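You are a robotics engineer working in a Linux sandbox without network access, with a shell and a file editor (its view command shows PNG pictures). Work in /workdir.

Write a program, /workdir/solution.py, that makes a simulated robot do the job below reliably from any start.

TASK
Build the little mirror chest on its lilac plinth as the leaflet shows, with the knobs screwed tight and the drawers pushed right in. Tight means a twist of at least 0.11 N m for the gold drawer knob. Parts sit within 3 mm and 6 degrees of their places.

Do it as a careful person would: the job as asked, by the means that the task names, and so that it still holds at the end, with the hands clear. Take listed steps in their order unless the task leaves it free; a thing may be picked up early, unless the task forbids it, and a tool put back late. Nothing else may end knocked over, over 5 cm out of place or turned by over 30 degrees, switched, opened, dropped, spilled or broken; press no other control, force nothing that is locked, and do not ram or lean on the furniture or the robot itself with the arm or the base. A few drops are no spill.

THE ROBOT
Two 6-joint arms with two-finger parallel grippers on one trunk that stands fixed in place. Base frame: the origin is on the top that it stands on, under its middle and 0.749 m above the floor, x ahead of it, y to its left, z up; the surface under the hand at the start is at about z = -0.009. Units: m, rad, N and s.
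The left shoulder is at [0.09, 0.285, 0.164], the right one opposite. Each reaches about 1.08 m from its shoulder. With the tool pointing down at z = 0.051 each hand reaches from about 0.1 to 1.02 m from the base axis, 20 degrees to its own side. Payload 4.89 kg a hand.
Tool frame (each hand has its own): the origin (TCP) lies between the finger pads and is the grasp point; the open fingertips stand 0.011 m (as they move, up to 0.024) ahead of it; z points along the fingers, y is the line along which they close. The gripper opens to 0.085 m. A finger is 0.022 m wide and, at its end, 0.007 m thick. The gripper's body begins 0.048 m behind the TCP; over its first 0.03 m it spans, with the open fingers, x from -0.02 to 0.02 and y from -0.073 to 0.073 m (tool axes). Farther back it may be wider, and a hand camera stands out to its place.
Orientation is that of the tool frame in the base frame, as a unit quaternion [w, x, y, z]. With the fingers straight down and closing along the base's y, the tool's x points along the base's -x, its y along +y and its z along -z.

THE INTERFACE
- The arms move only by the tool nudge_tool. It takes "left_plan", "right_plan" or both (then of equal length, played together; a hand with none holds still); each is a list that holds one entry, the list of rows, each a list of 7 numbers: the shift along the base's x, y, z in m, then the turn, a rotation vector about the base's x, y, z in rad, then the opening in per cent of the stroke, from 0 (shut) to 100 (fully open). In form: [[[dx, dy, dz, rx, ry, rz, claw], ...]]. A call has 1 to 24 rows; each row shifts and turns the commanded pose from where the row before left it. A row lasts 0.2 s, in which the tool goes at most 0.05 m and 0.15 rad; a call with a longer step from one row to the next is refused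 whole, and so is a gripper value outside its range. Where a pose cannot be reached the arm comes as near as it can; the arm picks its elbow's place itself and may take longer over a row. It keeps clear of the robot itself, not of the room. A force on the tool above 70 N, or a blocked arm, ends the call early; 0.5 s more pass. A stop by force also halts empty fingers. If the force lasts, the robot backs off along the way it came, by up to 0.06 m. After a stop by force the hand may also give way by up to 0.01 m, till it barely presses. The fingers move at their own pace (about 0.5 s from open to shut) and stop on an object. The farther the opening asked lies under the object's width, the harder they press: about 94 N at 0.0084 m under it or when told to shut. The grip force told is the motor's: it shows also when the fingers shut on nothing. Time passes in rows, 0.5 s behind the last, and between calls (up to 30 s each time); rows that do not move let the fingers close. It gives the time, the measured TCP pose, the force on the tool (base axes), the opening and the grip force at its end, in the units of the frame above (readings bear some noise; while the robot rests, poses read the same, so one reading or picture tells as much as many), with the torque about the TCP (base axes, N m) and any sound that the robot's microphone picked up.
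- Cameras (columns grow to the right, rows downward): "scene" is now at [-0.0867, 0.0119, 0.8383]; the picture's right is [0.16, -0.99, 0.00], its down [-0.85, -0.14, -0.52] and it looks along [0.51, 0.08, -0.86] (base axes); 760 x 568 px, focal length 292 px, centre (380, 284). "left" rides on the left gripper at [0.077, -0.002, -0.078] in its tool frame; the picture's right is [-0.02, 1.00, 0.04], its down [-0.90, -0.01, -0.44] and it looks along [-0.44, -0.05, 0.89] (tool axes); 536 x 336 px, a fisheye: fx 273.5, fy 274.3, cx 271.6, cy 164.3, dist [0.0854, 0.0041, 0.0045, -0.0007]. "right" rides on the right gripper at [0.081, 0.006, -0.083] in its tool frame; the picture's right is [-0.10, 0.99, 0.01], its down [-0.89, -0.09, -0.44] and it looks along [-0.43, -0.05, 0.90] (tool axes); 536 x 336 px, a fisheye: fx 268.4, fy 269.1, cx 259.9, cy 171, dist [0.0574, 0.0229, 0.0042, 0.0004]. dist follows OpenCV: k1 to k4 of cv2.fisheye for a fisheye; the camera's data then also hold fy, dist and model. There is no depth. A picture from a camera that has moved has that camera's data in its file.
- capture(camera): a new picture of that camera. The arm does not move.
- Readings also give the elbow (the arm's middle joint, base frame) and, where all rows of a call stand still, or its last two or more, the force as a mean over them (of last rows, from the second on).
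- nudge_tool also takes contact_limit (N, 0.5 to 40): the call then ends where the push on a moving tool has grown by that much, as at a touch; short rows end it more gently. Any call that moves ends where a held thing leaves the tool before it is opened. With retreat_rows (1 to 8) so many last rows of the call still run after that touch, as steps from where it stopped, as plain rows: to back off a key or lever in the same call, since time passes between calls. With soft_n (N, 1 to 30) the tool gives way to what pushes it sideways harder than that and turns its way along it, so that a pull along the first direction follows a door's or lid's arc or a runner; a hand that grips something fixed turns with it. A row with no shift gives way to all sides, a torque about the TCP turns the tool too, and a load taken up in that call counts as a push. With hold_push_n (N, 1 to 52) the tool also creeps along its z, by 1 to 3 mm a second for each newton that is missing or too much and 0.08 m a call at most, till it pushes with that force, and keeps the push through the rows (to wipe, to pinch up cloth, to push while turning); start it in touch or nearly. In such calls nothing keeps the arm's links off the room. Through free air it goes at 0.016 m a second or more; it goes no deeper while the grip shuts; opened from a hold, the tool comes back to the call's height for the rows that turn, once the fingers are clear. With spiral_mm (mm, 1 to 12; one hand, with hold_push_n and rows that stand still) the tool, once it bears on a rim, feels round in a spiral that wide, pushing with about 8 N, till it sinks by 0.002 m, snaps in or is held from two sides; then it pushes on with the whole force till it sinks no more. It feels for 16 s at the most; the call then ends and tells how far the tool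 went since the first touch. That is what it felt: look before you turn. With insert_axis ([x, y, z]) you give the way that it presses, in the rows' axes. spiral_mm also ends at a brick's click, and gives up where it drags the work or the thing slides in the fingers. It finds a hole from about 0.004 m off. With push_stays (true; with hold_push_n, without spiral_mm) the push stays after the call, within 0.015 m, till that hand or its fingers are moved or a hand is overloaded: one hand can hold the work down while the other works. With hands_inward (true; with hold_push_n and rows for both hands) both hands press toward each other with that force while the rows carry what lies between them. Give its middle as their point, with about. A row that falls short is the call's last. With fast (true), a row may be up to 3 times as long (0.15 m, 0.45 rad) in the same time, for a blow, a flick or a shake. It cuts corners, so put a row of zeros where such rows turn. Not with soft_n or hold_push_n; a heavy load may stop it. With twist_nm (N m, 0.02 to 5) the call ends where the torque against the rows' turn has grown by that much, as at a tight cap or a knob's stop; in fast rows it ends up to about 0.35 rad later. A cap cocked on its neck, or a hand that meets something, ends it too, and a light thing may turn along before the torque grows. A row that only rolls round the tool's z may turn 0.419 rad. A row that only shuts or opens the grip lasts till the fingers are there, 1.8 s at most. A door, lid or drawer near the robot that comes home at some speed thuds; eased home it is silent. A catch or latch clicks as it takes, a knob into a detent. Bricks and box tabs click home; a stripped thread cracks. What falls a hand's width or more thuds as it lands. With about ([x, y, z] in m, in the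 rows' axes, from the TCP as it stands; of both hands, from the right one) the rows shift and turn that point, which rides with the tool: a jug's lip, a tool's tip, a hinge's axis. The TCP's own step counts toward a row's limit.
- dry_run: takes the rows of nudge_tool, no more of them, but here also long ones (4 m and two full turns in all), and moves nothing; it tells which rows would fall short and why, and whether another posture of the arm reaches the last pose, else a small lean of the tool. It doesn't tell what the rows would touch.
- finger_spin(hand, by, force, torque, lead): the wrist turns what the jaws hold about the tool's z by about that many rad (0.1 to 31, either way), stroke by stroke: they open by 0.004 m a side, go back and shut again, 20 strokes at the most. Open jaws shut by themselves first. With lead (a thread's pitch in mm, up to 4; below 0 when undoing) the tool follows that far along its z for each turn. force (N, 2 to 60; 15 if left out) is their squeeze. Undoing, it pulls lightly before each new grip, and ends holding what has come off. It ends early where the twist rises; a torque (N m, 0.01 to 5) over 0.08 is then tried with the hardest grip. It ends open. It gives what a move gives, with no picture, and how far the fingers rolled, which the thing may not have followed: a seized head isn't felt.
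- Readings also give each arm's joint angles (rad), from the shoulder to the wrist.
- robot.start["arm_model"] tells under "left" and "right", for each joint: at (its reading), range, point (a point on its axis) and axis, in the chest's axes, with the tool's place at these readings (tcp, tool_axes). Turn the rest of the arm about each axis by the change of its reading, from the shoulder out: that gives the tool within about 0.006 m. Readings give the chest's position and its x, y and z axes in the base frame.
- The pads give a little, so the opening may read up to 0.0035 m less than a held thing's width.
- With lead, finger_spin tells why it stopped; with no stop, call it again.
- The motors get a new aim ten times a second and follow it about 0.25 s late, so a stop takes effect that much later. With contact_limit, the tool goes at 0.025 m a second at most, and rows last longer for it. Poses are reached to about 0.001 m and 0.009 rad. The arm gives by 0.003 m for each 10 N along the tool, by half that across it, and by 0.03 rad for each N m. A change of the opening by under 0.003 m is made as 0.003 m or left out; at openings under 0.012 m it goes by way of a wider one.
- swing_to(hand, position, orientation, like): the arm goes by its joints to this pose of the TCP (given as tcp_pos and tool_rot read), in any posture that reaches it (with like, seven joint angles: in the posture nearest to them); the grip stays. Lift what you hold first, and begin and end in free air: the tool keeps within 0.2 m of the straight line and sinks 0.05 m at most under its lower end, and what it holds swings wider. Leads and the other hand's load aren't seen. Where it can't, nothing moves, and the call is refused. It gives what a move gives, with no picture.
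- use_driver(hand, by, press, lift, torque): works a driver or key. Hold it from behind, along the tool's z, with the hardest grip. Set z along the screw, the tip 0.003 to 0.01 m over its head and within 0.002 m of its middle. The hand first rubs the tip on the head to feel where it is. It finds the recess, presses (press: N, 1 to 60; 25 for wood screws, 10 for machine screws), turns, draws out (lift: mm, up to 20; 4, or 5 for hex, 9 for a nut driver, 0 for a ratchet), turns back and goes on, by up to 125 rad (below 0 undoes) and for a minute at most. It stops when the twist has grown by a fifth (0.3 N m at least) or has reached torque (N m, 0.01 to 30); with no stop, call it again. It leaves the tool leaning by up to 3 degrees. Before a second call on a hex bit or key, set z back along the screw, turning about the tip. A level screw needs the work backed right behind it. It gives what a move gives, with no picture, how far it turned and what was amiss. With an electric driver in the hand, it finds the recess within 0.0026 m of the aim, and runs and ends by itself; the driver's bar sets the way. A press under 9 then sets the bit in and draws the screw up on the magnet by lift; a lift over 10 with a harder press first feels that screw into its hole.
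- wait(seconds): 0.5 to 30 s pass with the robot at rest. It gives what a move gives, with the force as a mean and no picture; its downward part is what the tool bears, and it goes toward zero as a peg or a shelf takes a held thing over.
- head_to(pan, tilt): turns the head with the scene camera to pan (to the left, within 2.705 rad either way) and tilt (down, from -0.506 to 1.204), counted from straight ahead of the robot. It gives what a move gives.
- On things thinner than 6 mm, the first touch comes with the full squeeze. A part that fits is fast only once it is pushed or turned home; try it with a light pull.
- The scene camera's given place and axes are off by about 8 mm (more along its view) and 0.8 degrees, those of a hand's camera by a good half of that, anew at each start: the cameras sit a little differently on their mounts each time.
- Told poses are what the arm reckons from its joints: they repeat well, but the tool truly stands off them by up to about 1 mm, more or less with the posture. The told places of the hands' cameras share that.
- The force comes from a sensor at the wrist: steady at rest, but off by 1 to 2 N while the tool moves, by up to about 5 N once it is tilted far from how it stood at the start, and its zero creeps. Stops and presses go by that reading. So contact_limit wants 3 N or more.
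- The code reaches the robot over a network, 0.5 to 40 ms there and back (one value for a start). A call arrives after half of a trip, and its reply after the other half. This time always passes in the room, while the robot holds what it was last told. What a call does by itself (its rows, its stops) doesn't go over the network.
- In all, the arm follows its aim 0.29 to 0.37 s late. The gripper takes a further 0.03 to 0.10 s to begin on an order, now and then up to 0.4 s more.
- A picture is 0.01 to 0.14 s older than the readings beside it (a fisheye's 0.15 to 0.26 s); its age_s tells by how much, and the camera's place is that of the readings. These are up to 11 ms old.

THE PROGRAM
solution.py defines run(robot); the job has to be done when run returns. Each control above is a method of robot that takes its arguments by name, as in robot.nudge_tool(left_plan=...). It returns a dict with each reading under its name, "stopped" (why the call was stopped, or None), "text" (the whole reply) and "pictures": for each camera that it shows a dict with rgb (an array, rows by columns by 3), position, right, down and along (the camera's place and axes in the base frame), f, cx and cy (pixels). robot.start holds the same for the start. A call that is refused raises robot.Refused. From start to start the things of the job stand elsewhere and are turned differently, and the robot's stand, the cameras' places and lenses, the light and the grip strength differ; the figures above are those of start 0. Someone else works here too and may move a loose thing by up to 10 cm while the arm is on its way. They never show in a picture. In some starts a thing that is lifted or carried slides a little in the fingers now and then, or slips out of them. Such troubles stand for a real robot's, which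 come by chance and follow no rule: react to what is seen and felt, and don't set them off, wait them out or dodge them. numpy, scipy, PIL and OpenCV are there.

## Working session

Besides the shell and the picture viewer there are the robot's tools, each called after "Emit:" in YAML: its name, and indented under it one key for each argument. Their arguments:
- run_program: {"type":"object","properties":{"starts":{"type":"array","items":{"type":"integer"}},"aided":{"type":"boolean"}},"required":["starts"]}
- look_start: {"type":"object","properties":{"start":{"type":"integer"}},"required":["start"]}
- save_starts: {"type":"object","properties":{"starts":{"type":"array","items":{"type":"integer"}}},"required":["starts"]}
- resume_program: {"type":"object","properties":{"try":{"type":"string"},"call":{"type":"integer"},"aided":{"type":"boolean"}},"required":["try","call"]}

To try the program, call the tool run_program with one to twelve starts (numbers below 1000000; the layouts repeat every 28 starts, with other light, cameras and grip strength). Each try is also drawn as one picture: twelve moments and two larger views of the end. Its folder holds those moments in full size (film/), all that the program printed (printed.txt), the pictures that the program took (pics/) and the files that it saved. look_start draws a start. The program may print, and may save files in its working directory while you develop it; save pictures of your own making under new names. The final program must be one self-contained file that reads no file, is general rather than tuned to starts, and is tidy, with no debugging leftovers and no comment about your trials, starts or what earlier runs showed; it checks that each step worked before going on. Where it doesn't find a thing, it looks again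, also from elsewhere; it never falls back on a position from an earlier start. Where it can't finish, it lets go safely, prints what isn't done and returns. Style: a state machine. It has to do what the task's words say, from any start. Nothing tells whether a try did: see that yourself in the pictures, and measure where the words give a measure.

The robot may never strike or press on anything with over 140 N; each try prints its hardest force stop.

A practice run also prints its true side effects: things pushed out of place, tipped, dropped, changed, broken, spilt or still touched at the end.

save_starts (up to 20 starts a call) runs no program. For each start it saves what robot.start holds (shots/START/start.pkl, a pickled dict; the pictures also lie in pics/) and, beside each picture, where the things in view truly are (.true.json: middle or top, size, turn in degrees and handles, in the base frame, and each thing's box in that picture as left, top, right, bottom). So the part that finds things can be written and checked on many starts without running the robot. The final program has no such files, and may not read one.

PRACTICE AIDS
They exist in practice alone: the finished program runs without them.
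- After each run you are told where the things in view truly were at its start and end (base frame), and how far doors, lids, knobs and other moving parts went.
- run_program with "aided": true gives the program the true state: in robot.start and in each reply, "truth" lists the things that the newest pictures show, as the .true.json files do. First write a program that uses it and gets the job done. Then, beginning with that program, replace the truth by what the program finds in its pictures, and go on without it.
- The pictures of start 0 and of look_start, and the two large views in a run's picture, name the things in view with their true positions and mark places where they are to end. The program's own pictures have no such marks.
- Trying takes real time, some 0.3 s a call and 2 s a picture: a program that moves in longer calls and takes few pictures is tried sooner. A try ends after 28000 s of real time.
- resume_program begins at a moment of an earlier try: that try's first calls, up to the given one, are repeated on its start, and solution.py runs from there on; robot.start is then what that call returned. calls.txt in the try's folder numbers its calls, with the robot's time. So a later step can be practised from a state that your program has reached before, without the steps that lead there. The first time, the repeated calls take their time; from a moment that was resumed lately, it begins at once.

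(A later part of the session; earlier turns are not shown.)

```bash
cd /workdir; cat src/a_poses.py src/d_arm.py src/k_builder.py
```

```text
"""Build the little mirror chest in the order of its leaflet.

The parts are found by colour and outline and located by fitting their edges in
the pictures of the hand cameras. Grasps and paths are planned against a model
of the desk. A state machine fetches, fits and checks one part after the other.
"""
import contextlib
import copy
import enum
import functools
import heapq
import itertools
from collections import namedtuple

import cv2
import numpy as np
from scipy import ndimage, spatial
from scipy.sparse import csgraph
from scipy.spatial.transform import Rotation

MM = 0.001
DEG = np.pi / 180
EX, EY, EZ = np.eye(3)
SIDES = ("left", "right")
CORNERS = np.array(list(itertools.product((-1, 1), repeat=3)))


class Trouble(Exception):
    """A step did not work out; the state machine decides how to go on."""


# ------------------------------------------------------------------ poses (4 x 4, often stacked)

def norm(v):
    return np.linalg.norm(v, axis=-1)


def dot(a, b):
    return (a * b).sum(-1)


def unit(v):
    v = np.asarray(v, float)
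    return v / np.maximum(norm(v), 1e-12)[..., None]


def heading(angle):
    """The level direction at that angle from the x axis."""
    return np.stack([np.cos(angle), np.sin(angle), np.zeros_like(angle, float)], -1)


def pose(position=(0, 0, 0), axes=np.eye(3)):
    position, axes = np.asarray(position, float), np.asarray(axes, float)
    T = np.zeros(np.broadcast_shapes(position.shape[:-1], axes.shape[:-2]) + (4, 4))
    T[..., :3, :3], T[..., :3, 3], T[..., 3, 3] = axes, position, 1
    return T


def facing(position, y, z):
    """The pose whose z axis is z and whose y axis is as near to y as may be."""
    z = unit(z)
    x = unit(np.cross(y, z))
    return pose(position, np.stack(np.broadcast_arrays(x, np.cross(z, x), z), -1))


def turned(vector, about=(0, 0, 0)):
    """A turn by a rotation vector about a point."""
    axes = Rotation.from_rotvec(vector).as_matrix()
    about = np.asarray(about, float)
    return pose(about - axes @ about, axes)


def moved(step):
    """The pose that a shift and a rotation vector (six numbers) stand for."""
    step = np.asarray(step, float)
    return pose(step[..., :3], Rotation.from_rotvec(step[..., 3:]).as_matrix())


def step_between(a, b):
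    """The shift and the rotation vector, in the outer axes, that lead from pose a to pose b."""
    turn = Rotation.from_matrix(b[..., :3, :3] @ np.swapaxes(a[..., :3, :3], -1, -2))
    return np.concatenate([b[..., :3, 3] - a[..., :3, 3], turn.as_rotvec()], -1)


def apart(a, b):
    """The distance and the angle between two poses."""
    step = step_between(a, b)
    return norm(step[..., :3]), norm(step[..., 3:])


def between(a, b, count):
    """Evenly spaced poses on the straight way from a (left out) to b."""
    steps = np.arange(1, count + 1)[:, None] / count * step_between(a, b)
    return pose(a[:3, 3] + steps[:, :3], moved(steps)[:, :3, :3] @ a[:3, :3])


def scaled(T, scale):
    return pose(T[:3, 3] * scale, T[:3, :3])


def levelled(T, height):
    """The nearest upright pose at that height."""
    return facing((*T[:2, 3], height), T[:3, 1], EZ)


def inverse(T):
    return np.linalg.inv(T)


def apply(T, points):
    if T.ndim == 2:
        return np.asarray(points) @ T[:3, :3].T + T[:3, 3]
    return points @ np.swapaxes(T[:, :3, :3], 1, 2) + T[:, None, :3, 3]


# ------------------------------------------------------------------ the arms

class Linkage:
    """Closed-form kinematics of an arm in its elbow-up posture; the left one is a mirror image."""

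    JOINTS = [0, 1, 3, 4, 5, 6]
    RADII = np.array([0.075] * 3 + [0.065] * 2 + [0.055] * 7 + [0.065] * 3 + [0.045] * 8 + [0.055] * 9)
    UPPER, LOWER, WRIST = slice(0, 15), slice(15, 23), slice(23, None)
    WRIST_HOUSING = 0.066

    def __init__(self, model, chest):
        points = np.array(model["point"])[self.JOINTS]
        axes = np.array(model["axis"])[self.JOINTS]
        self.low, self.high = np.array(model["range"])[self.JOINTS].T
        self.base = points[0] + chest
        self.mirror = np.array([1, np.sign(axes[0, 2]), 1])
        self.shoulder, self.elbow, _, self.offset = (points[1:5] - points[0]) @ axes[1] * self.mirror[1]
        self.upper, self.lower = norm(np.cross(np.diff(points[1:4], axis=0), axes[1]))
        self.wrist = abs((points[5] - points[4]) @ axes[4])
        self.hand = abs((model["tcp"] - points[4]) @ axes[5])

    def solve(self, tools):
        """The joint angles for each tool pose, and how far they keep from limits and singularities."""
        x, z = tools[:, :3, 0] * self.mirror, tools[:, :3, 2] * self.mirror
        centre = (tools[:, :3, 3] - self.base) * self.mirror - self.hand * z
        aside = np.arcsin(np.clip(self.offset / norm(centre[:, :2]), 0, 1))
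        pan = np.arctan2(centre[:, 1], centre[:, 0]) - aside
        out, across = heading(pan), heading(pan + np.pi / 2)
        link = unit(np.cross(z, across))
        end = centre - self.wrist * link
        u, v = dot(end, out), end[:, 2]
        cosine = (u * u + v * v - self.upper ** 2 - self.lower ** 2) / (2 * self.upper * self.lower)
        bend = np.arccos(np.clip(cosine, -1, 1))
        lift = np.arctan2(u, v) - np.arctan2(self.lower * np.sin(bend), self.upper + self.lower * cosine)
        pitch = lift + bend + np.arctan2(link[:, 2], dot(link, out))
        yaw = np.arccos(np.clip(dot(z, across), -1, 1))
        roll = np.arctan2(-dot(x, np.cross(z, link)), -dot(x, link))
        joints = np.stack([pan, lift, bend, pitch, yaw, roll], 1)
        margins = np.c_[joints - self.low, self.high - joints, bend - 0.4, yaw - 0.4, 2.74 - yaw, 0.85 - aside]
        return joints, margins.min(1) - 0.05

    def place(self, joints):
        """The tool pose and the middles of the spheres that cover the arm, for each set of angles."""
        pan, lift, bend, pitch, yaw, roll = joints.T[..., None]
        out, across = heading(pan[:, 0]), heading(pan[:, 0] + np.pi / 2)
        elbow = self.upper * (np.sin(lift) * out + np.cos(lift) * EZ)
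        end = elbow + self.lower * (np.sin(lift + bend) * out + np.cos(lift + bend) * EZ)
        link = np.cos(lift + bend - pitch) * out - np.sin(lift + bend - pitch) * EZ
        z = np.cos(yaw) * across + np.sin(yaw) * np.cross(across, link)
        x = -np.cos(roll) * link - np.sin(roll) * np.cross(z, link)
        knee = end + self.offset * across
        centre = knee + self.wrist * link
        spheres = ([0 * out - height * EZ for height in (0.12, 0.06, 0)]
                   + [share * self.shoulder * across for share in (0.5, 1)]
                   + [self.shoulder * across + k / 8 * elbow for k in range(1, 8)]
                   + [elbow + share * self.shoulder * across for share in (1, 0.5, 0.1)]
                   + [elbow + self.elbow * across + k / 9 * (end - elbow) for k in range(1, 9)]
                   + [end + share * self.offset * across for share in (0, 0.5)]
                   + [knee + share * self.wrist * link for share in (-0.15, 0.4)]
                   + [centre + length * z for length in (-0.015, 0.01, 0.035, 0.06, 0.085)])
        x, z, tcp = x * self.mirror, z * self.mirror, (centre + self.hand * z) * self.mirror
        tools = pose(tcp + self.base, np.stack([x, np.cross(z, x), z], -1))
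        return tools, np.stack(spheres, 1) * self.mirror + self.base

    def spheres(self, tools):
        return self.place(self.solve(np.reshape(tools, (-1, 4, 4)))[0])[1]

    def sweep(self, start, goal):
        """The tool poses, a row apart, on the straight way in joint space from start to goal."""
        (a, b), _ = self.solve(np.array([start, goal]))
        shares = np.linspace(0, 1, 60)
        fine = self.place(a + shares[:, None] * (b - a))[0]
        lengths, angles = apart(fine[:-1], fine[1:])
        rows = np.r_[0, np.cumsum(np.maximum(lengths / Arm.ROW_LENGTH, angles / Arm.ROW_ANGLE))]
        shares = np.interp(np.linspace(0, rows[-1], int(rows[-1]) + 2)[1:-1], rows, shares)
        return np.array([*self.place(a + shares[:, None] * (b - a))[0], goal])


class Link:
    """The robot's controls, with the newest readings kept."""

    def __init__(self, robot):
        self.robot, self.readings = robot, dict(robot.start)

    def call(self, control, **arguments):
        try:
            reply = getattr(self.robot, control)(**arguments)
        except self.robot.Refused as refusal:
            raise Trouble(f"{control} was refused: {refusal}") from refusal
        self.readings.update(reply)
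        return reply


class Arm:
    """One arm with its gripper. The aim is the commanded pose, the tool the measured one.

    The load is the part in the fingers, the hold its pose in the tool frame and the span its width.
    """

    ROW_LENGTH, ROW_ANGLE, ROWS = 0.044, 0.135, 24
    STROKE = 0.0853
    RESOLUTION = np.array([MM] * 3 + [0.5 * DEG] * 3)

    def __init__(self, link, side):
        self.link, self.side = link, side
        self.linkage = Linkage(link.readings["arm_model"][side], link.readings["chest position"])
        self.aim, self.opening = self.tool, self.STROKE
        self.load, self.hold, self.span = None, None, 0.0
        self.busy = self.snagged = False

    def reading(self, name):
        return np.array(self.link.readings[f"{self.side}_{name}"], float)

    @property
    def tool(self):
        return pose(self.reading("tcp_pos"), Rotation.from_quat(np.roll(self.reading("tool_rot"), -1)).as_matrix())

    @property
    def force(self):
        return self.reading("wrist_force")

    @property
    def width(self):
        return float(self.reading("grip_width"))

    @property
    def joints(self):
        return self.reading("joint angles")[Linkage.JOINTS]

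    @property
    def spheres(self):
        return self.linkage.place(self.joints[None])[1][0]

    @property
    def hand(self):
        return hand_at(self.tool, self.width)

    @property
    def lost_load(self):
        return bool(self.load) and self.width < self.span - 2.5 * MM

    def play(self, path, **options):
        """Command the poses of the path, one a row. Tells whether the robot stopped early."""
        path = np.array(path)
        claw = float(np.clip(100 * self.opening / self.STROKE, 0, 100))
        stopped = False
        for first in range(0, len(path), self.ROWS):
            poses = np.array([self.aim, *path[first:first + self.ROWS]])
            rows = [[*row, claw] for row in step_between(poses[:-1], poses[1:]).tolist()]
            stopped = bool(self.link.call("nudge_tool", **{f"{self.side}_plan": [rows]}, **options)["stopped"])
            self.aim = self.tool if stopped or "hold_push_n" in options else poses[-1]
            if self.load:
                self.load.pose = self.tool @ self.hold
            if self.lost_load:
                raise Trouble(f"the {self.load.kind.name} slipped out of the fingers")
            if stopped:
                break
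            distance, angle = apart(self.aim, self.tool)
            if distance > 0.025 or angle > 0.1:
                self.aim = self.tool
                raise Trouble(f"the {self.side} arm fell short of its aim")
        return stopped

    def follow(self, path):
        """Go along a path through free air."""
        if self.play(path):
            raise Trouble(f"the {self.side} arm was stopped on its way: {self.link.readings['stopped']}")

    def journey(self, path):
        """Follow a planned route, and keep in mind if that fails."""
        self.snagged = True
        self.follow(path)
        self.snagged = False

    def line(self, start, goal, pace=1.0):
        distance, angle = apart(start, goal)
        return between(start, goal, 1 + int(max(distance / self.ROW_LENGTH, angle / self.ROW_ANGLE) / pace))

    def glide(self, goal, pace=1.0, **options):
        """Go straight to the goal. Tells whether the robot stopped early."""
        return self.play(self.line(self.aim, goal, pace), **options)

    def rest(self, rows=2):
        self.follow([self.aim] * rows)

    def nudge(self, step):
        """Shift and turn the tool by six numbers."""
        self.follow([pose(step[:3]) @ turned(step[3:], self.aim[:3, 3]) @ self.aim] * 2)

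    def settle(self, goal):
        self.arrive(self.line(self.aim, goal))

    def arrive(self, path):
        """Follow a path through free air, and come as near to its end as the motors' resolution allows."""
        goal = path[-1]
        self.follow([*path, goal])
        for _ in range(2):
            self.aim = self.tool
            error = step_between(self.aim, goal) / self.RESOLUTION
            if np.abs(error).max() < 0.65:
                break
            self.nudge(np.round(error) * self.RESOLUTION)
        self.aim = self.tool
        if apart(self.aim, goal)[0] > 4 * MM:
            raise Trouble(f"the {self.side} arm did not arrive")

    def grip(self, opening):
        before, self.opening = self.opening, min(opening, self.STROKE)
        if self.play([self.aim]):
            self.opening = before
            self.play([self.aim])
            raise Trouble(f"the {self.side} fingers met something")


# ------------------------------------------------------------------ the state machine

class State(enum.Enum):
    SURVEY = "find the room and the plinth, and calibrate the cameras"
    SEARCH = "find the parts that are not accounted for"
    CHOOSE = "plan what to do next"
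    FETCH = "take the planned part"
    DELIVER = "fit it, or set it down, drag the plinth or push a drawer"
    CHECK = "see that the part sits in its place"
    INSPECT = "look the finished chest over"
    RECOVER = "get the hands clear after a step has failed"
    GIVE_UP = "let go safely"
    FINISH = "park the arms and report"


class Builder:
    """Each state has a method of its name, which does the work and tells the next state."""

    MOST_SETBACKS, MOST_JOBS, MOST_TRIES, FAIR_COST = 14, 30, 5, 9
    FITTINGS = {"drawer": Sliding, "knob": Screwing}
    ENCLOSED = "long wall", "short wall", "pane"

    def __init__(self, robot):
        self.link = Link(robot)
        self.desk = Desk([Arm(self.link, side) for side in SIDES])
        self.lookout = Lookout(self.link, self.desk)
        self.site, self.job, self.failed, self.moved = None, None, [], []
        self.setbacks = self.jobs = self.record = 0

    @property
    def chest(self):
        return self.lookout.chest

    def run(self, state=State.SURVEY):
        while state:
            checkpoint(self, state.name)  #!
            try:
                state = getattr(self, state.name.lower())()
            except Trouble as trouble:
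                print(f"{state.name}: {trouble}")
                note("TROUBLE", trouble)  #!
                self.setbacks += 1
                state = State.RECOVER if self.setbacks <= self.MOST_SETBACKS else State.GIVE_UP

    def survey(self):
        for arm in self.desk.arms:
            parking = self.desk.parkings[arm][0]
            if not self.desk.reach(arm, parking):
                arm.follow(arm.linkage.sweep(arm.aim, parking))
        self.lookout.find_plinth()
        return State.SEARCH

    def search(self):
        self.lookout.search()
        if not self.chest.named("top")[0].part:
            self.site = Site(self.desk, self.chest)
        if self.lookout.lacking:
            raise Trouble("not found: " + ", ".join(kind.name for kind in self.lookout.lacking))
        return State.CHOOSE

    def choose(self):
        chest, lookout = self.chest, self.lookout
        wanted = KINDS.values() if lookout.searches < 2 else [place.kind for place in chest.open[:1]]
        if lookout.gaps or not self.site or any(lookout.missing(kind) for kind in wanted):
            return State.SEARCH
        self.jobs += 1
        if self.jobs > self.MOST_JOBS:
            return State.GIVE_UP
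        if self.job and self.job.arm.load:
            return State.DELIVER
        if self.site.reached or chest.named("top")[0].part:
            self.site.pose = chest.plinth.pose
        self.job = (self.setting_aside(self.site.astray()) or self.closing() or self.tightening()
                    or self.clearing() or self.shifting() or self.fitting())
        if not self.job:
            return State.INSPECT
        note("plan", type(self.job).__name__, self.job.part.kind.name, self.job.arm.side, self.job.plan.cost, "tilt", self.job.plan.grip.tilt / DEG)  #!
        return State.DELIVER if isinstance(self.job, (Pushing, Dragging, Tightening)) else State.FETCH

    def closing(self):
        """The job of pushing in a drawer that stands out, if there is one."""
        for place in self.chest.named("drawer"):
            if place.part and self.chest.standing_out(place) > 1.2 * MM and place.tries < self.MOST_TRIES:
                plan = cheapest(drawer_pushes(self.desk, self.chest, place))
                return Pushing(self.lookout, plan) if plan else self.setting_aside(self.site.in_front())
        return None

    def tightening(self):
        """The job of going on with a knob that is not tight, if there is one."""
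        plans = (cheapest(Site.puts(self.desk.without(place.part), self.chest, place))
                 for place in self.chest.places if place.part and place.fault == NOT_TIGHT and place.tries < self.MOST_TRIES)
        return next((Tightening(self.lookout, plan._replace(part=plan.place.part)) for plan in plans if plan), None)

    def clearing(self):
        """The job of moving a part that would be in the chest's way, if there is one."""
        return None if self.chest.places[1].part else self.setting_aside(self.site.in_the_way())

    def shifting(self):
        """The job of dragging the plinth to its site, once the long wall is in to hold it by."""
        site = self.site
        plan = self.chest.places[0].part and not site.reached and not site.in_the_path() and site.drag()
        return Dragging(self.lookout, plan) if plan else None

    def fitting(self):
        """The job of fitting the leaflet's next part or, failing that, of making room for it."""
        if not self.chest.open:
            return None
        kind = self.chest.open[0].kind
        parts = [part for part in self.lookout.loose if part.kind is kind]
        takes = [take for part in parts for take in self.takes(part, kind.grips)]
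        plans = (cheapest(put_in(self.desk, self.chest, take, place) for take in takes)
                 for place in self.chest.open if place.kind is kind)
        plan = next(filter(None, plans), None)
        if not plan or plan.cost > self.FAIR_COST:
            near = [other for other in self.site.movable if any(overlaps(other, [part], -0.08) for part in parts)]
            room = cheapest(Site.puts(self.desk, self.chest, self.chest.open[0]))
            ahead = [] if room and room.cost < self.FAIR_COST / 2 else self.site.in_front()
            job = self.setting_aside(ahead + parts + near + self.site.in_front() * (not plan))
            if job:
                return job
        if not plan:
            self.moved, self.desk.leeway = [], min(self.desk.leeway + 4 * MM, 12 * MM)
            raise Trouble(f"there is no way to fit the {kind.name}")
        return self.FITTINGS.get(kind.name, Seating)(self.lookout, plan)

    def takes(self, part, grips):
        """The ways to take a part; those that are like a plan that has failed cost more."""
        return [plan._replace(cost=plan.cost + sum(1 + (plan.grip is old.grip) + 2 * (plan.part is old.part)
                                                   for old in self.failed if plan.arm is old.arm))
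                for plan in picks(self.desk, part, itertools.product(self.desk.arms, grips))]

    def setting_aside(self, parts):
        """The job of moving the first of these parts that can be moved and has not just been."""
        plans = (self.site.set_aside(part, self.takes(part, part.all_grips))
                 for part in dict.fromkeys(parts) if part not in self.moved)
        return next((Handling(self.lookout, plan) for plan in plans if plan), None)

    def fetch(self):
        return State.DELIVER if self.job.take() else State.CHOOSE

    def deliver(self):
        self.job.deliver()
        if self.job.part.upright:
            self.moved.append(self.job.part)
        return State.CHECK if self.job.place else State.CHOOSE

    def check(self):
        place, lookout = self.job.place, self.lookout
        self.job.checked = True
        views = [self.job.look()]
        if place.kind.name in ("top", "knob") or not lookout.is_seated(place, views):
            views += lookout.look_round(place.part.middle, (-1, 1))
            if place.host:
                lookout.is_seated(place.host, views)
            if lookout.is_seated(place, views) is False:
                place.part = None
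                raise Trouble(f"the {place.kind.name} does not sit in its place")
        if len(self.chest.things) > self.record:
            self.record, self.failed, self.moved = len(self.chest.things), [], []
            self.setbacks = self.jobs = self.desk.leeway = 0
        return State.CHOOSE

    def inspect(self):
        chest = self.chest
        views = self.lookout.look_round(chest.plinth.at(0, -10, 90)[:3, 3], (-1, 0, 1))
        for place in chest.places:
            if place.kind.name not in self.ENCLOSED and self.lookout.is_seated(place, views) is False:
                place.fault = "does not sit in its place"
        if self.closing():
            return State.CHOOSE
        for place in chest.named("drawer"):
            if chest.standing_out(place) > 2.5 * MM:
                place.fault = "is not pushed right in"
        return State.FINISH

    def recover(self):
        if self.job:
            self.failed.append(self.job.plan)
            self.job.break_off()
        for arm in self.desk.arms:
            self.desk.loosen(arm)
        if self.job and self.job.arm.load and self.setbacks % 2 == 0:
            self.job.put_back()
        if self.job and self.job.place and self.job.place.part and not self.job.checked:
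            return State.CHECK
        if self.job and not self.job.arm.load:
            self.job = None
        return State.CHOOSE if self.chest else State.SURVEY

    def give_up(self):
        for step in (self.job.break_off, self.job.put_back, self.job.lower) if self.job else ():
            with contextlib.suppress(Trouble):
                step()
            if not self.job.arm.load:
                break
        return State.FINISH

    def finish(self):
        for arm in self.desk.arms:
            with contextlib.suppress(Trouble):
                self.desk.travel(arm, self.desk.parkings[arm][0])
        places = self.chest.places if self.chest else Chest(None).places
        faults = [f"a {place.kind.name} {place.fault if place.part else 'is not fitted'}"
                  for place in places if place.fault or not place.part]
        print("Not done: " + "; ".join(faults) + "." if faults else "The chest is built.")


def run(robot):
    Builder(robot).run()
```

```bash
cd /workdir; grep -n -B9 "TROUBLE" runs/041_start53/log.txt | cut -c1-220 | head -80
```

```text
175-  560 #350   chest 0.9 [-0.0, 0.0, -0.2, -0.1, -0.0, -0.1]
176-  565 #352   pushed [0.5, 2.3, 27.6, 0.3, 0.4, 0.1] [1.4, -1.4, 0.3]
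177-  568 #354 == CHECK
178-  569 #356   chest 0.9 [-0.2, -0.0, -0.1, -0.0, -0.0, 0.1]
179-  569 #356   seated? drawer 1 0.89 0.9 28.5 [0.7, -0.0, 28.4, 0.0, 0.2, 0.0]
180-  569 #356 == CHOOSE
181-  569 #356 plan Pushing drawer left 1.95 tilt 45.0
182-  569 #356 == DELIVER
183-  571 #357    said: right hand out of reach, approached as far as the arm can: row 7 (row 7: the arm would meet the other arm; short by 0.026 m and 0.122 rad)
184:  571 #357 TROUBLE the right arm fell short of its aim
185-  571 #357 == RECOVER
186-  571 #357 == CHECK
187-  572 #359   chest 0.9 [0.0, -0.0, -0.1, -0.0, -0.0, -0.0]
188-  572 #359   seated? drawer 1 0.88 0.8 28.6 [0.7, -0.0, 28.5, 0.0, 0.1, 0.0]
189-  572 #359 == CHOOSE
190-  572 #359 plan Pushing drawer left 1.95 tilt 45.0
191-  572 #359 == DELIVER
192-  574 #360    said: right hand out of reach, approached as far as the arm can: row 1 (row 1: the arm would meet the other arm; short by 0.029 m and 0.122 rad)
193:  574 #360 TROUBLE the right arm fell short of its aim
194-  574 #360 == RECOVER
195-  574 #360 == CHECK
196-  575 #362   chest 0.89 [0.0, 0.1, -0.1, -0.0, -0.0, 0.0]
197-  575 #362   seated? drawer 1 0.89 0.8 28.6 [0.6, -0.0, 28.5, 0.0, 0.1, 0.0]
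198-  575 #362 == CHOOSE
199-  575 #362 plan Pushing drawer left 1.95 tilt 45.0
200-  575 #362 == DELIVER
201-  576 #363    said: right hand out of reach, approached as far as the arm can: row 2 (row 2: the arm would meet the other arm; short by 0.034 m and 0.122 rad)
202:  576 #363 TROUBLE the right arm fell short of its aim
203-  576 #363 == RECOVER
204-  576 #363 == CHECK
205-  578 #365   chest 0.89 [0.0, -0.1, -0.1, -0.0, -0.0, -0.0]
206-  578 #365   seated? drawer 1 0.89 0.8 28.5 [0.6, -0.0, 28.5, -0.0, 0.1, 0.0]
207-  578 #365 == CHOOSE
208-  578 #365 plan Pushing drawer left 1.95 tilt 45.0
209-  578 #365 == DELIVER
210-  579 #366    said: right hand out of reach, approached as far as the arm can: row 2 (row 2: the arm would meet the other arm; short by 0.029 m and 0.122 rad)
211:  579 #366 TROUBLE the right arm fell short of its aim
212-  579 #366 == RECOVER
213-  579 #366 == CHECK
214-  580 #368   chest 0.9 [-0.1, 0.0, -0.1, -0.0, -0.0, 0.0]
215-  580 #368   seated? drawer 1 0.87 0.9 28.5 [0.7, -0.0, 28.5, 0.0, 0.1, 0.0]
216-  580 #368 == CHOOSE
217-  580 #368 plan Pushing drawer left 1.95 tilt 45.0
218-  580 #368 == DELIVER
219-  582 #369    said: right hand out of reach, approached as far as the arm can: row 2 (row 2: the arm would meet the other arm; short by 0.029 m and 0.122 rad)
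220:  582 #369 TROUBLE the right arm fell short of its aim
```

```bash
cd /workdir; cat src/j_skills.py
```

```text
# ------------------------------------------------------------------ handling the parts

class Handling:
    """Carries out a plan: takes a part, and sets it down again."""

    def __init__(self, lookout, plan):
        self.lookout, self.desk, self.chest = lookout, lookout.desk, lookout.chest
        self.plan, self.arm, self.part, self.place = plan, plan.arm, plan.part, plan.place
        self.span, self.checked = plan.grip.width * plan.part.scale, False

    def look(self):
        return self.lookout.eyes.look(self.arm.side)

    def hover(self):
        """Bring the open hand before the part; gives the view from there."""
        plan, arm = self.plan, self.arm
        self.desk.make_way(arm, backed([plan.pick, plan.goal @ inverse(plan.hold)], (0, HOVER)))
        arm.opening = self.span + PICK_GAP
        self.desk.travel(arm, plan.pick @ pose(-EZ * HOVER))
        return self.look()

    def pinch(self, tool):
        arm = self.arm
        arm.settle(tool @ pose(-EZ * HOVER * 0.7))
        if arm.glide(tool, 0.12, contact_limit=8):
            raise Trouble(f"the fingers met something on their way to the {self.part.kind.name}")
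        arm.settle(tool)
        arm.grip(0)
        note("  grip", mm(arm.width), mm(self.span), r1(arm.force))  #!
        if not -4 * MM < arm.width - self.span < 2 * MM:
            if self.part in self.lookout.loose:
                self.lookout.forget(self.part)
            raise Trouble(f"the {self.part.kind.name} is not between the fingers")

    def take(self):
        """Lift the part; tells False if it has moved, so that the plan is out of date."""
        plan, arm, part = self.plan, self.arm, self.part
        part.pose = plan.pick @ plan.hold
        view = self.hover()
        self.lookout.see_part(part, [view])
        if self.place and not part.examined and opening_support(part, view, self.desk.things) < 0.6:
            self.lookout.find_open_side(part, arm)
            return False
        distance, angle = apart(plan.pick, part.pose @ inverse(plan.hold))
        if distance > 6 * MM or angle > 10 * DEG:
            return False
        self.plan = plan._replace(pick=part.pose @ inverse(plan.hold))
        self.pinch(self.plan.pick)
        arm.load, arm.hold, arm.span = part, plan.hold, arm.width
        self.lift(view)
        return True

    def lift(self, view):
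        """Raise the part a little. A post that stands askew may bind in its rack, so it is first turned toward square."""
        arm, part = self.arm, self.part
        racks = [thing for thing in self.desk.things if thing.shape in RACKS and overlaps(part, [thing], 4 * MM)]
        start = arm.aim
        if racks and part.shape is POST:
            x, y = (inverse(racks[0].pose) @ part.pose)[:2, 0]
            start = turned(-EZ * np.clip(np.angle((x + 1j * y) ** 4) / 4, -6 * DEG, 6 * DEG), part.middle) @ start
        arm.follow([start, *arm.line(start, pose(EZ * LIFT) @ start, 0.2)])
        if racks and self.lookout.came_along(racks[0], part, view, self.look()):
            self.lower()
            part.pose = self.plan.pick @ self.plan.hold
            self.lookout.gaps.append(racks[0].middle)
            raise Trouble(f"the rack came up with the {part.kind.name}")

    def let_go(self):
        self.arm.load = None
        self.arm.grip(self.span + RELEASE_GAP)
        self.desk.back_off(self.arm)

    def lower(self):
        """Go straight down till the part bears on something, and let it go there."""
        height = self.part.to_world(self.part.shape.cover)[:, 2].min() - self.desk.height
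        self.arm.glide(pose(-EZ * (height + 0.01)) @ self.arm.aim, 0.045, contact_limit=4)
        self.let_go()

    def set_down(self, goal):
        arm = self.arm
        self.desk.travel(arm, pose(EZ * 0.04) @ goal @ inverse(arm.hold))
        arm.settle(pose(EZ * 0.02) @ goal @ inverse(arm.hold))
        self.lower()
        note("  set down", rel(goal, self.part.pose))  #!
        self.part.pose = goal
        if self.part.upright:
            self.lookout.see_part(self.part, [self.look()])
        else:
            self.desk.things.remove(self.part)
            self.lookout.confirm(self.part)

    def deliver(self):
        self.set_down(self.plan.goal)

    def put_back(self):
        self.set_down(self.plan.pick @ self.plan.hold)

    def break_off(self):
        """Get the hand clear after a step has failed."""
        if self.arm.lost_load:
            self.lookout.forget(self.arm.load)
            self.arm.load = None
        if not self.arm.load and self.desk.clearance(self.arm, self.arm.tool, self.arm.width)[0] < 0.02:
            self.arm.grip(max(self.arm.opening, self.arm.width + RELEASE_GAP))
            self.desk.back_off(self.arm)


class Dragging(Handling):
    """Slides the plinth across the desk by its long wall."""

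    def deliver(self):
        chest, arm, tool = self.chest, self.arm, inverse(self.plan.hold)
        self.lookout.see_chest([self.hover()])
        self.pinch(chest.plinth.pose @ tool)
        stopped = arm.play(arm.line(chest.plinth.pose, self.plan.goal, 0.3) @ tool, contact_limit=15)
        move_all(chest.things, arm.tool @ inverse(chest.plinth.pose @ tool))
        self.let_go()
        self.lookout.see_chest([self.look()])
        if stopped:
            raise Trouble("the plinth did not slide freely")


class Pushing(Handling):
    """Pushes a drawer home. Once it is there, the whole chest slides on a little.

    The rim of its face can catch on a wall, so a further push sways from side to side.
    """

    def tool_at(self, out, aside=0.0):
        return self.chest.goal(self.place) @ pose((aside, 0, out)) @ inverse(self.plan.hold)

    def deliver(self):
        arm, out = self.arm, self.chest.standing_out(self.place)
        self.desk.make_way(arm, [self.tool_at(0), self.tool_at(0.05)])
        arm.opening = self.plan.grip.width
        self.desk.travel(arm, self.tool_at(out + 0.025))
        self.lookout.see_chest([self.look()], but=self.place.part)
        arm.settle(self.tool_at(out + 6 * MM))
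        if self.place.tries and out > 4 * MM:
            sways = itertools.cycle(np.array([0, 2, 0, -2]) * MM)
            arm.play(list(map(self.tool_at, np.arange(out + 2 * MM, 0, -0.7 * MM), sways)), contact_limit=12)
        arm.glide(self.tool_at(-2.5 * MM), 0.06, contact_limit=12)
        arm.glide(self.tool_at(8 * MM))
        self.place.part.pose = self.chest.goal(self.place)
        self.place.tries += 1
        self.desk.back_off(arm)


class Fitting(Handling):
    """Fits a part into its place, and tries again a little to the side if it does not go in."""

    OFFSETS = np.array([(0, 0), (0, 0.8), (0, -0.8), (0.9, 0), (-0.9, 0), (1.7, 0.4), (-1.7, -0.4)]) * MM

    def __init__(self, lookout, plan):
        super().__init__(lookout, plan)
        self.depth = self.part.kind.depth * self.part.scale
        self.lead, self.views = 4 * MM + self.depth / 10, []

    @property
    def goal(self):
        return self.chest.goal(self.place)

    @property
    def left(self):
        """How far the part still has to go."""
        return (inverse(self.goal) @ self.part.pose)[2, 3]

    def tool_at(self, out, up=0.0):
        return self.goal @ pose((0, up, out)) @ inverse(self.arm.hold)

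    def measure(self, across=True):
        """See where the chest stands, and how the part sits in the fingers, if asked also from the side."""
        lookout, view = self.lookout, self.look()
        self.views.append(view)
        lookout.see_chest(self.views)
        way = [self.tool_at(self.depth), *backed(self.tool_at(self.part.kind.short), (0, 0.07))[0]]
        side = lookout.look_across(self.arm, apply(self.goal, EZ * (self.depth + 0.02)), way) if across else []
        lookout.see_load(self.arm, [view, *side])

    def size_up(self, tools, across=True):
        """Measure from each of the poses, and see how the parts sit that are to take this one."""
        self.views = []
        for tool in tools[:-1]:
            if self.desk.reach(self.arm, tool):
                self.measure(across=False)
        self.desk.travel(self.arm, tools[-1])
        self.measure(across)
        for host in self.chest.mouths(self.place)[1]:
            if host is not self.chest.plinth:
                start = host.pose  #!
                fit([host], self.views, self.desk.things, slack(0.7, 0.7, 0.3))
                note("  host", rel(start, host.pose))  #!

    def line_up(self, offset):
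        """Bring the part's tips before the mouths of its seat, as near as the motors' resolution allows."""
        arm, part, axes = self.arm, self.part, self.goal[:3, :3]
        targets = self.chest.mouths(self.place)[0] + axes @ [*offset, self.lead]
        for _ in range(4):
            points, exact = part.to_world(part.kind.tips), step_between(part.pose, self.goal)[3:]
            turns = (np.round(exact / Arm.RESOLUTION[3:]) + list(itertools.product((-1, 0, 1), repeat=3))) * Arm.RESOLUTION[3:]
            misses = targets - apply(turned(turns, arm.tool[:3, 3]), points)
            shifts = np.round(misses.mean(1) / Arm.RESOLUTION[:3]) * Arm.RESOLUTION[:3]
            errors = np.abs((misses - shifts[:, None]) @ axes * [1, 1, 0.25]).max((1, 2))
            k = np.argmin(errors + 0.008 * norm(turns - exact))
            if np.abs((targets - points) @ axes * [1, 1, 0.25]).max() < max(0.3 * MM, errors[k] + 0.1 * MM):
                break
            arm.nudge(np.r_[shifts[k], turns[k]])
        note("  lined up", _, mm(offset), mm((part.to_world(part.kind.tips) - targets)[[0, -1]] @ axes))  #!

    def push(self, out, limit):
        """Move the part straight on till it is that far out of its place, or bears on something."""
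        self.arm.rest()
        self.arm.glide(pose(self.goal[:3, 2] * (out - self.left)) @ self.arm.aim, 0.045, contact_limit=limit)
        note("  pushed", rel(self.goal, self.part.pose), r1(self.arm.force))  #!

    def draw_out(self):
        self.arm.settle(pose(self.goal[:3, 2] * max(0.0, self.depth + self.lead - self.left)) @ self.arm.aim)

    def deliver(self):
        self.approach()
        for offset in self.OFFSETS:
            if self.attempt(offset):
                return self.finish()
            self.draw_out()
            self.views = []
        raise Trouble(f"the {self.part.kind.name} does not go into its place")

    def finish(self):
        self.place.part = self.part
        self.let_go()

    def break_off(self):
        super().break_off()
        if self.arm.load and apart(self.goal @ pose(EZ * self.left), self.part.pose)[0] < 0.01:
            self.draw_out()


class Seating(Fitting):
    """Lowers a part into its slots or onto its pegs."""

    @property
    def entered(self):
        return self.left < max(0.4 * self.depth, self.depth - 8 * MM)

    def approach(self):
        asides = (0.09, -0.09, 0) if self.part.kind.name == "top" else (0,)
        self.size_up([self.tool_at(self.depth + 0.05) @ pose(EY * aside) for aside in asides])
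        self.arm.settle(self.tool_at(self.depth + 0.03))
        if self.arm.glide(self.tool_at(self.depth + self.lead + MM), 0.12, contact_limit=5):
            raise Trouble(f"the {self.part.kind.name} met something above its place")

    def attempt(self, offset):
        self.measure()
        self.line_up(offset)
        self.push(-2 * MM, 5)
        if not self.entered:
            self.push(-3 * MM, 9)
        firm = not any(host.shape is POST for host in self.chest.mouths(self.place)[1])
        if firm and not self.entered:
            self.arm.play([self.arm.aim] * 3, hold_push_n=11, spiral_mm=3)
            note("  spiral", rel(self.goal, self.part.pose), r1(self.arm.force))  #!
            self.push(-2 * MM, 5)
        if self.entered and self.left > 1.5 * MM:
            self.push(-2 * MM, 8)
        return self.entered

    def finish(self):
        super().finish()
        self.part.pose = self.goal


class Sliding(Fitting):
    """Slides a drawer into its bay, as far as the fingers can follow."""

    FLOAT = 2 * MM

    def approach(self):
        self.size_up([self.tool_at(self.depth + 0.02, 0.04)])
        self.arm.settle(self.tool_at(self.depth + 0.015, self.FLOAT))

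    def attempt(self, offset):
        """The chest is light: a drawer that misses pushes it along, which only a look can tell."""
        self.measure()
        self.line_up(1.5 * offset[::-1] + (0, self.FLOAT))
        self.push(self.depth - 12 * MM, 4)
        self.lookout.see_chest([self.look()])
        if self.left > self.depth - 6 * MM:
            return False
        self.push(self.part.kind.short, 5)
        return self.left < self.depth - 0.03

    def finish(self):
        left = self.left
        super().finish()
        self.part.pose = self.goal @ pose(EZ * left)


class Screwing(Fitting):
    """Screws a knob onto its drawer while the other hand holds the chest down.

    The hand is too bulky to lie along the stud, so it slants and swings round it, stroke by stroke.
    """

    SNUG, TIGHT, FIRM, MOST_TWIST = 0.11, 0.19, 0.35, 0.6
    LONG_THREAD, MOST_TURN = 48, 70
    PULL = 7 * MM

    def __init__(self, lookout, plan):
        super().__init__(lookout, plan)
        self.helper, self.strokes, self.stud = self.desk.other(self.arm), None, None

    def swing(self, start, end, out):
        """The tool's way between two points of the stroke (0 to 1), with the knob that far out."""
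        shares = np.linspace(start, end, 2 + int(abs(end - start) * self.strokes.swing / 0.12))
        return swung(self.stud, self.arm.hold, self.strokes.first + shares * self.strokes.swing, out)

    def tool_in_stroke(self, where, out):
        return self.swing(where, where, out)[0]

    def wrench(self):
        """The force and the torque on the tool, in the stud's frame."""
        arm = self.arm
        torque = arm.reading("moment") + np.cross(arm.tool[:3, 3] - self.stud[:3, 3], arm.force)
        return (np.array([arm.force, torque]) @ self.stud[:3, :3]).ravel()

    def feel(self, axis, steps, force):
        """Creep against an axis of the stud till that force is felt; tells whether it was."""
        self.arm.rest()
        idle = self.wrench()
        for _ in range(steps):
            self.arm.play([pose(-self.stud[:3, axis] * MM) @ self.arm.aim] * 3)
            note("   feel", axis, rel(self.stud, self.arm.tool @ self.arm.hold)[:3], r1(self.wrench() - idle)[:3])  #!
            if (self.wrench() - idle)[axis] > force:
                return True
        return False

    def plan_strokes(self):
        self.stud = self.goal
        self.strokes = strokes(self.desk.without(self.part), self.chest, self.arm, self.goal, self.arm.hold)
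        note("  strokes", r1(np.array(self.strokes[:3]) / DEG))  #!
        if self.strokes.swing < 15 * DEG:
            raise Trouble("there is no room to turn the knob")

    def hold_down(self):
        helper = self.helper
        self.plan_strokes()
        helper.opening = 0.0
        self.desk.travel(helper, pose(EZ * 0.03) @ self.strokes.pressing)
        helper.settle(pose(EZ * 4 * MM) @ self.strokes.pressing)
        idle, helper.busy = helper.force, True
        helper.play([helper.aim] * 10, hold_push_n=28, push_stays=True)
        note("  pressing", r1(helper.force - idle), rel(self.strokes.pressing, helper.tool))  #!
        if (helper.force - idle)[2] < 15:
            raise Trouble("the chest could not be held down")

    def approach(self):
        self.size_up([self.tool_at(0.045)], across=False)
        self.hold_down()
        self.size_up([self.tool_in_stroke(0.5, KNOB_STANDOFF)], across=False)
        self.arm.follow(self.swing(0.5, 1, KNOB_STANDOFF))

    def attempt(self, offset):
        """Start the thread. If it has caught, the drawer follows a pull and then bears the knob."""
        arm, mouth = self.arm, self.chest.mouths(self.place)[0][0]
        self.stud = self.goal @ pose(np.r_[apply(inverse(self.goal), mouth)[:2] + 1.3 * offset, 0])
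        arm.follow(self.swing(1, 0, 0.016))
        arm.settle(self.tool_in_stroke(0, self.depth + 2 * MM))
        self.feel(2, 12, 5)
        out = (inverse(self.stud) @ arm.aim @ arm.hold)[2, 3]
        touch = (inverse(self.stud) @ self.part.pose)[2, 3] + 0.5 * MM
        arm.follow(self.swing(0, 1, out))
        arm.glide(self.tool_in_stroke(1, touch + self.PULL), 0.1)
        caught = self.feel(1, 4, 2.5)
        arm.glide(self.tool_in_stroke(1, touch + self.PULL))
        if caught:
            arm.glide(self.tool_in_stroke(1, touch), 0.1)
        return caught

    @property
    def progress(self):
        """Where in the stroke the tool stands."""
        x, y = (inverse(self.stud) @ self.arm.aim @ self.arm.hold)[:2, 0]
        return (np.arctan2(-y, x) - self.strokes.first) / self.strokes.swing

    def swing_back(self):
        self.arm.arrive(self.swing(self.progress, 0, KNOB_OUT))

    def release(self):
        """Open the fingers; tells the twist that the knob bore till then."""
        loaded = self.wrench()
        self.arm.grip(self.arm.span + RELEASE_GAP)
        note("   stroke", r1(self.progress, 2), r1(loaded - self.wrench(), 2))  #!
        return (loaded - self.wrench())[5]

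    def stroke(self):
        """Turn the knob on with a light grip, which slips before the thread can suffer."""
        self.swing_back()
        self.arm.grip(self.arm.span - 3.5 * MM)
        note("   width", mm(self.arm.width - self.arm.span), float(self.arm.reading("grip_force")))  #!
        if self.arm.width < self.arm.span - 2.7 * MM:
            raise Trouble("the knob is not between the fingers")
        path = [*self.swing(0, 1, KNOB_OUT)[1:], *self.swing(1, 1, KNOB_OUT)]
        stopped = self.arm.play(path, twist_nm=self.MOST_TWIST)
        return max(self.release(), self.SNUG * stopped)

    def tighten(self):
        """Turn the knob on with a full grip, in small steps, till it resists firmly."""
        self.swing_back()
        self.arm.rest()
        idle = self.wrench()
        self.arm.grip(0)
        for angle in np.arange(2, 24, 2) * DEG:
            self.arm.play([self.tool_in_stroke(angle / self.strokes.swing, KNOB_OUT)] * 3)
            note("   tighten", r1(self.wrench() - idle, 2))  #!
            if (self.wrench() - idle)[5] > self.FIRM:
                break
        return self.release()

    def screw_on(self):
        """Go on till the knob is tight. The twist is hard to read, so two strokes are judged together."""
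        self.place.tries += 1
        twists = [0.0]
        for turn in np.arange(0, self.MOST_TURN, self.strokes.swing):
            snug = max(self.stroke(), twists[-1]) >= self.SNUG or turn > self.LONG_THREAD
            twists.append(self.tighten() if snug else 0.0)
            if np.mean(twists[-2:]) > self.TIGHT and twists[-1] > self.SNUG:
                self.place.fault = None
                break
        self.break_off()

    def finish(self):
        arm, place = self.arm, self.place
        place.part, place.fault, self.part.pose = self.part, NOT_TIGHT, self.goal
        arm.load, arm.hold = None, self.plan.hold
        arm.grip(arm.span + RELEASE_GAP)
        self.screw_on()

    def break_off(self):
        try:
            super().break_off()
        finally:
            if self.helper.busy:
                self.helper.busy = False
                self.desk.back_off(self.helper)


class Tightening(Screwing):
    """Goes on with a knob that was left on its stud before it was tight."""

    def deliver(self):
        arm = self.arm
        arm.hold, arm.span = self.plan.hold, self.span
        self.desk.make_way(arm, [self.tool_at(0), self.tool_at(0.05)])
        arm.opening = self.span + RELEASE_GAP
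        self.desk.travel(arm, self.tool_at(0.045))
        self.hold_down()
        self.lookout.see_chest([self.look()])
        self.stud = self.goal
        arm.settle(self.tool_in_stroke(0.5, KNOB_STANDOFF))
        if arm.glide(self.tool_in_stroke(0.5, KNOB_OUT), 0.12, contact_limit=8):
            raise Trouble("the fingers met something on their way to the knob")
        self.screw_on()
```

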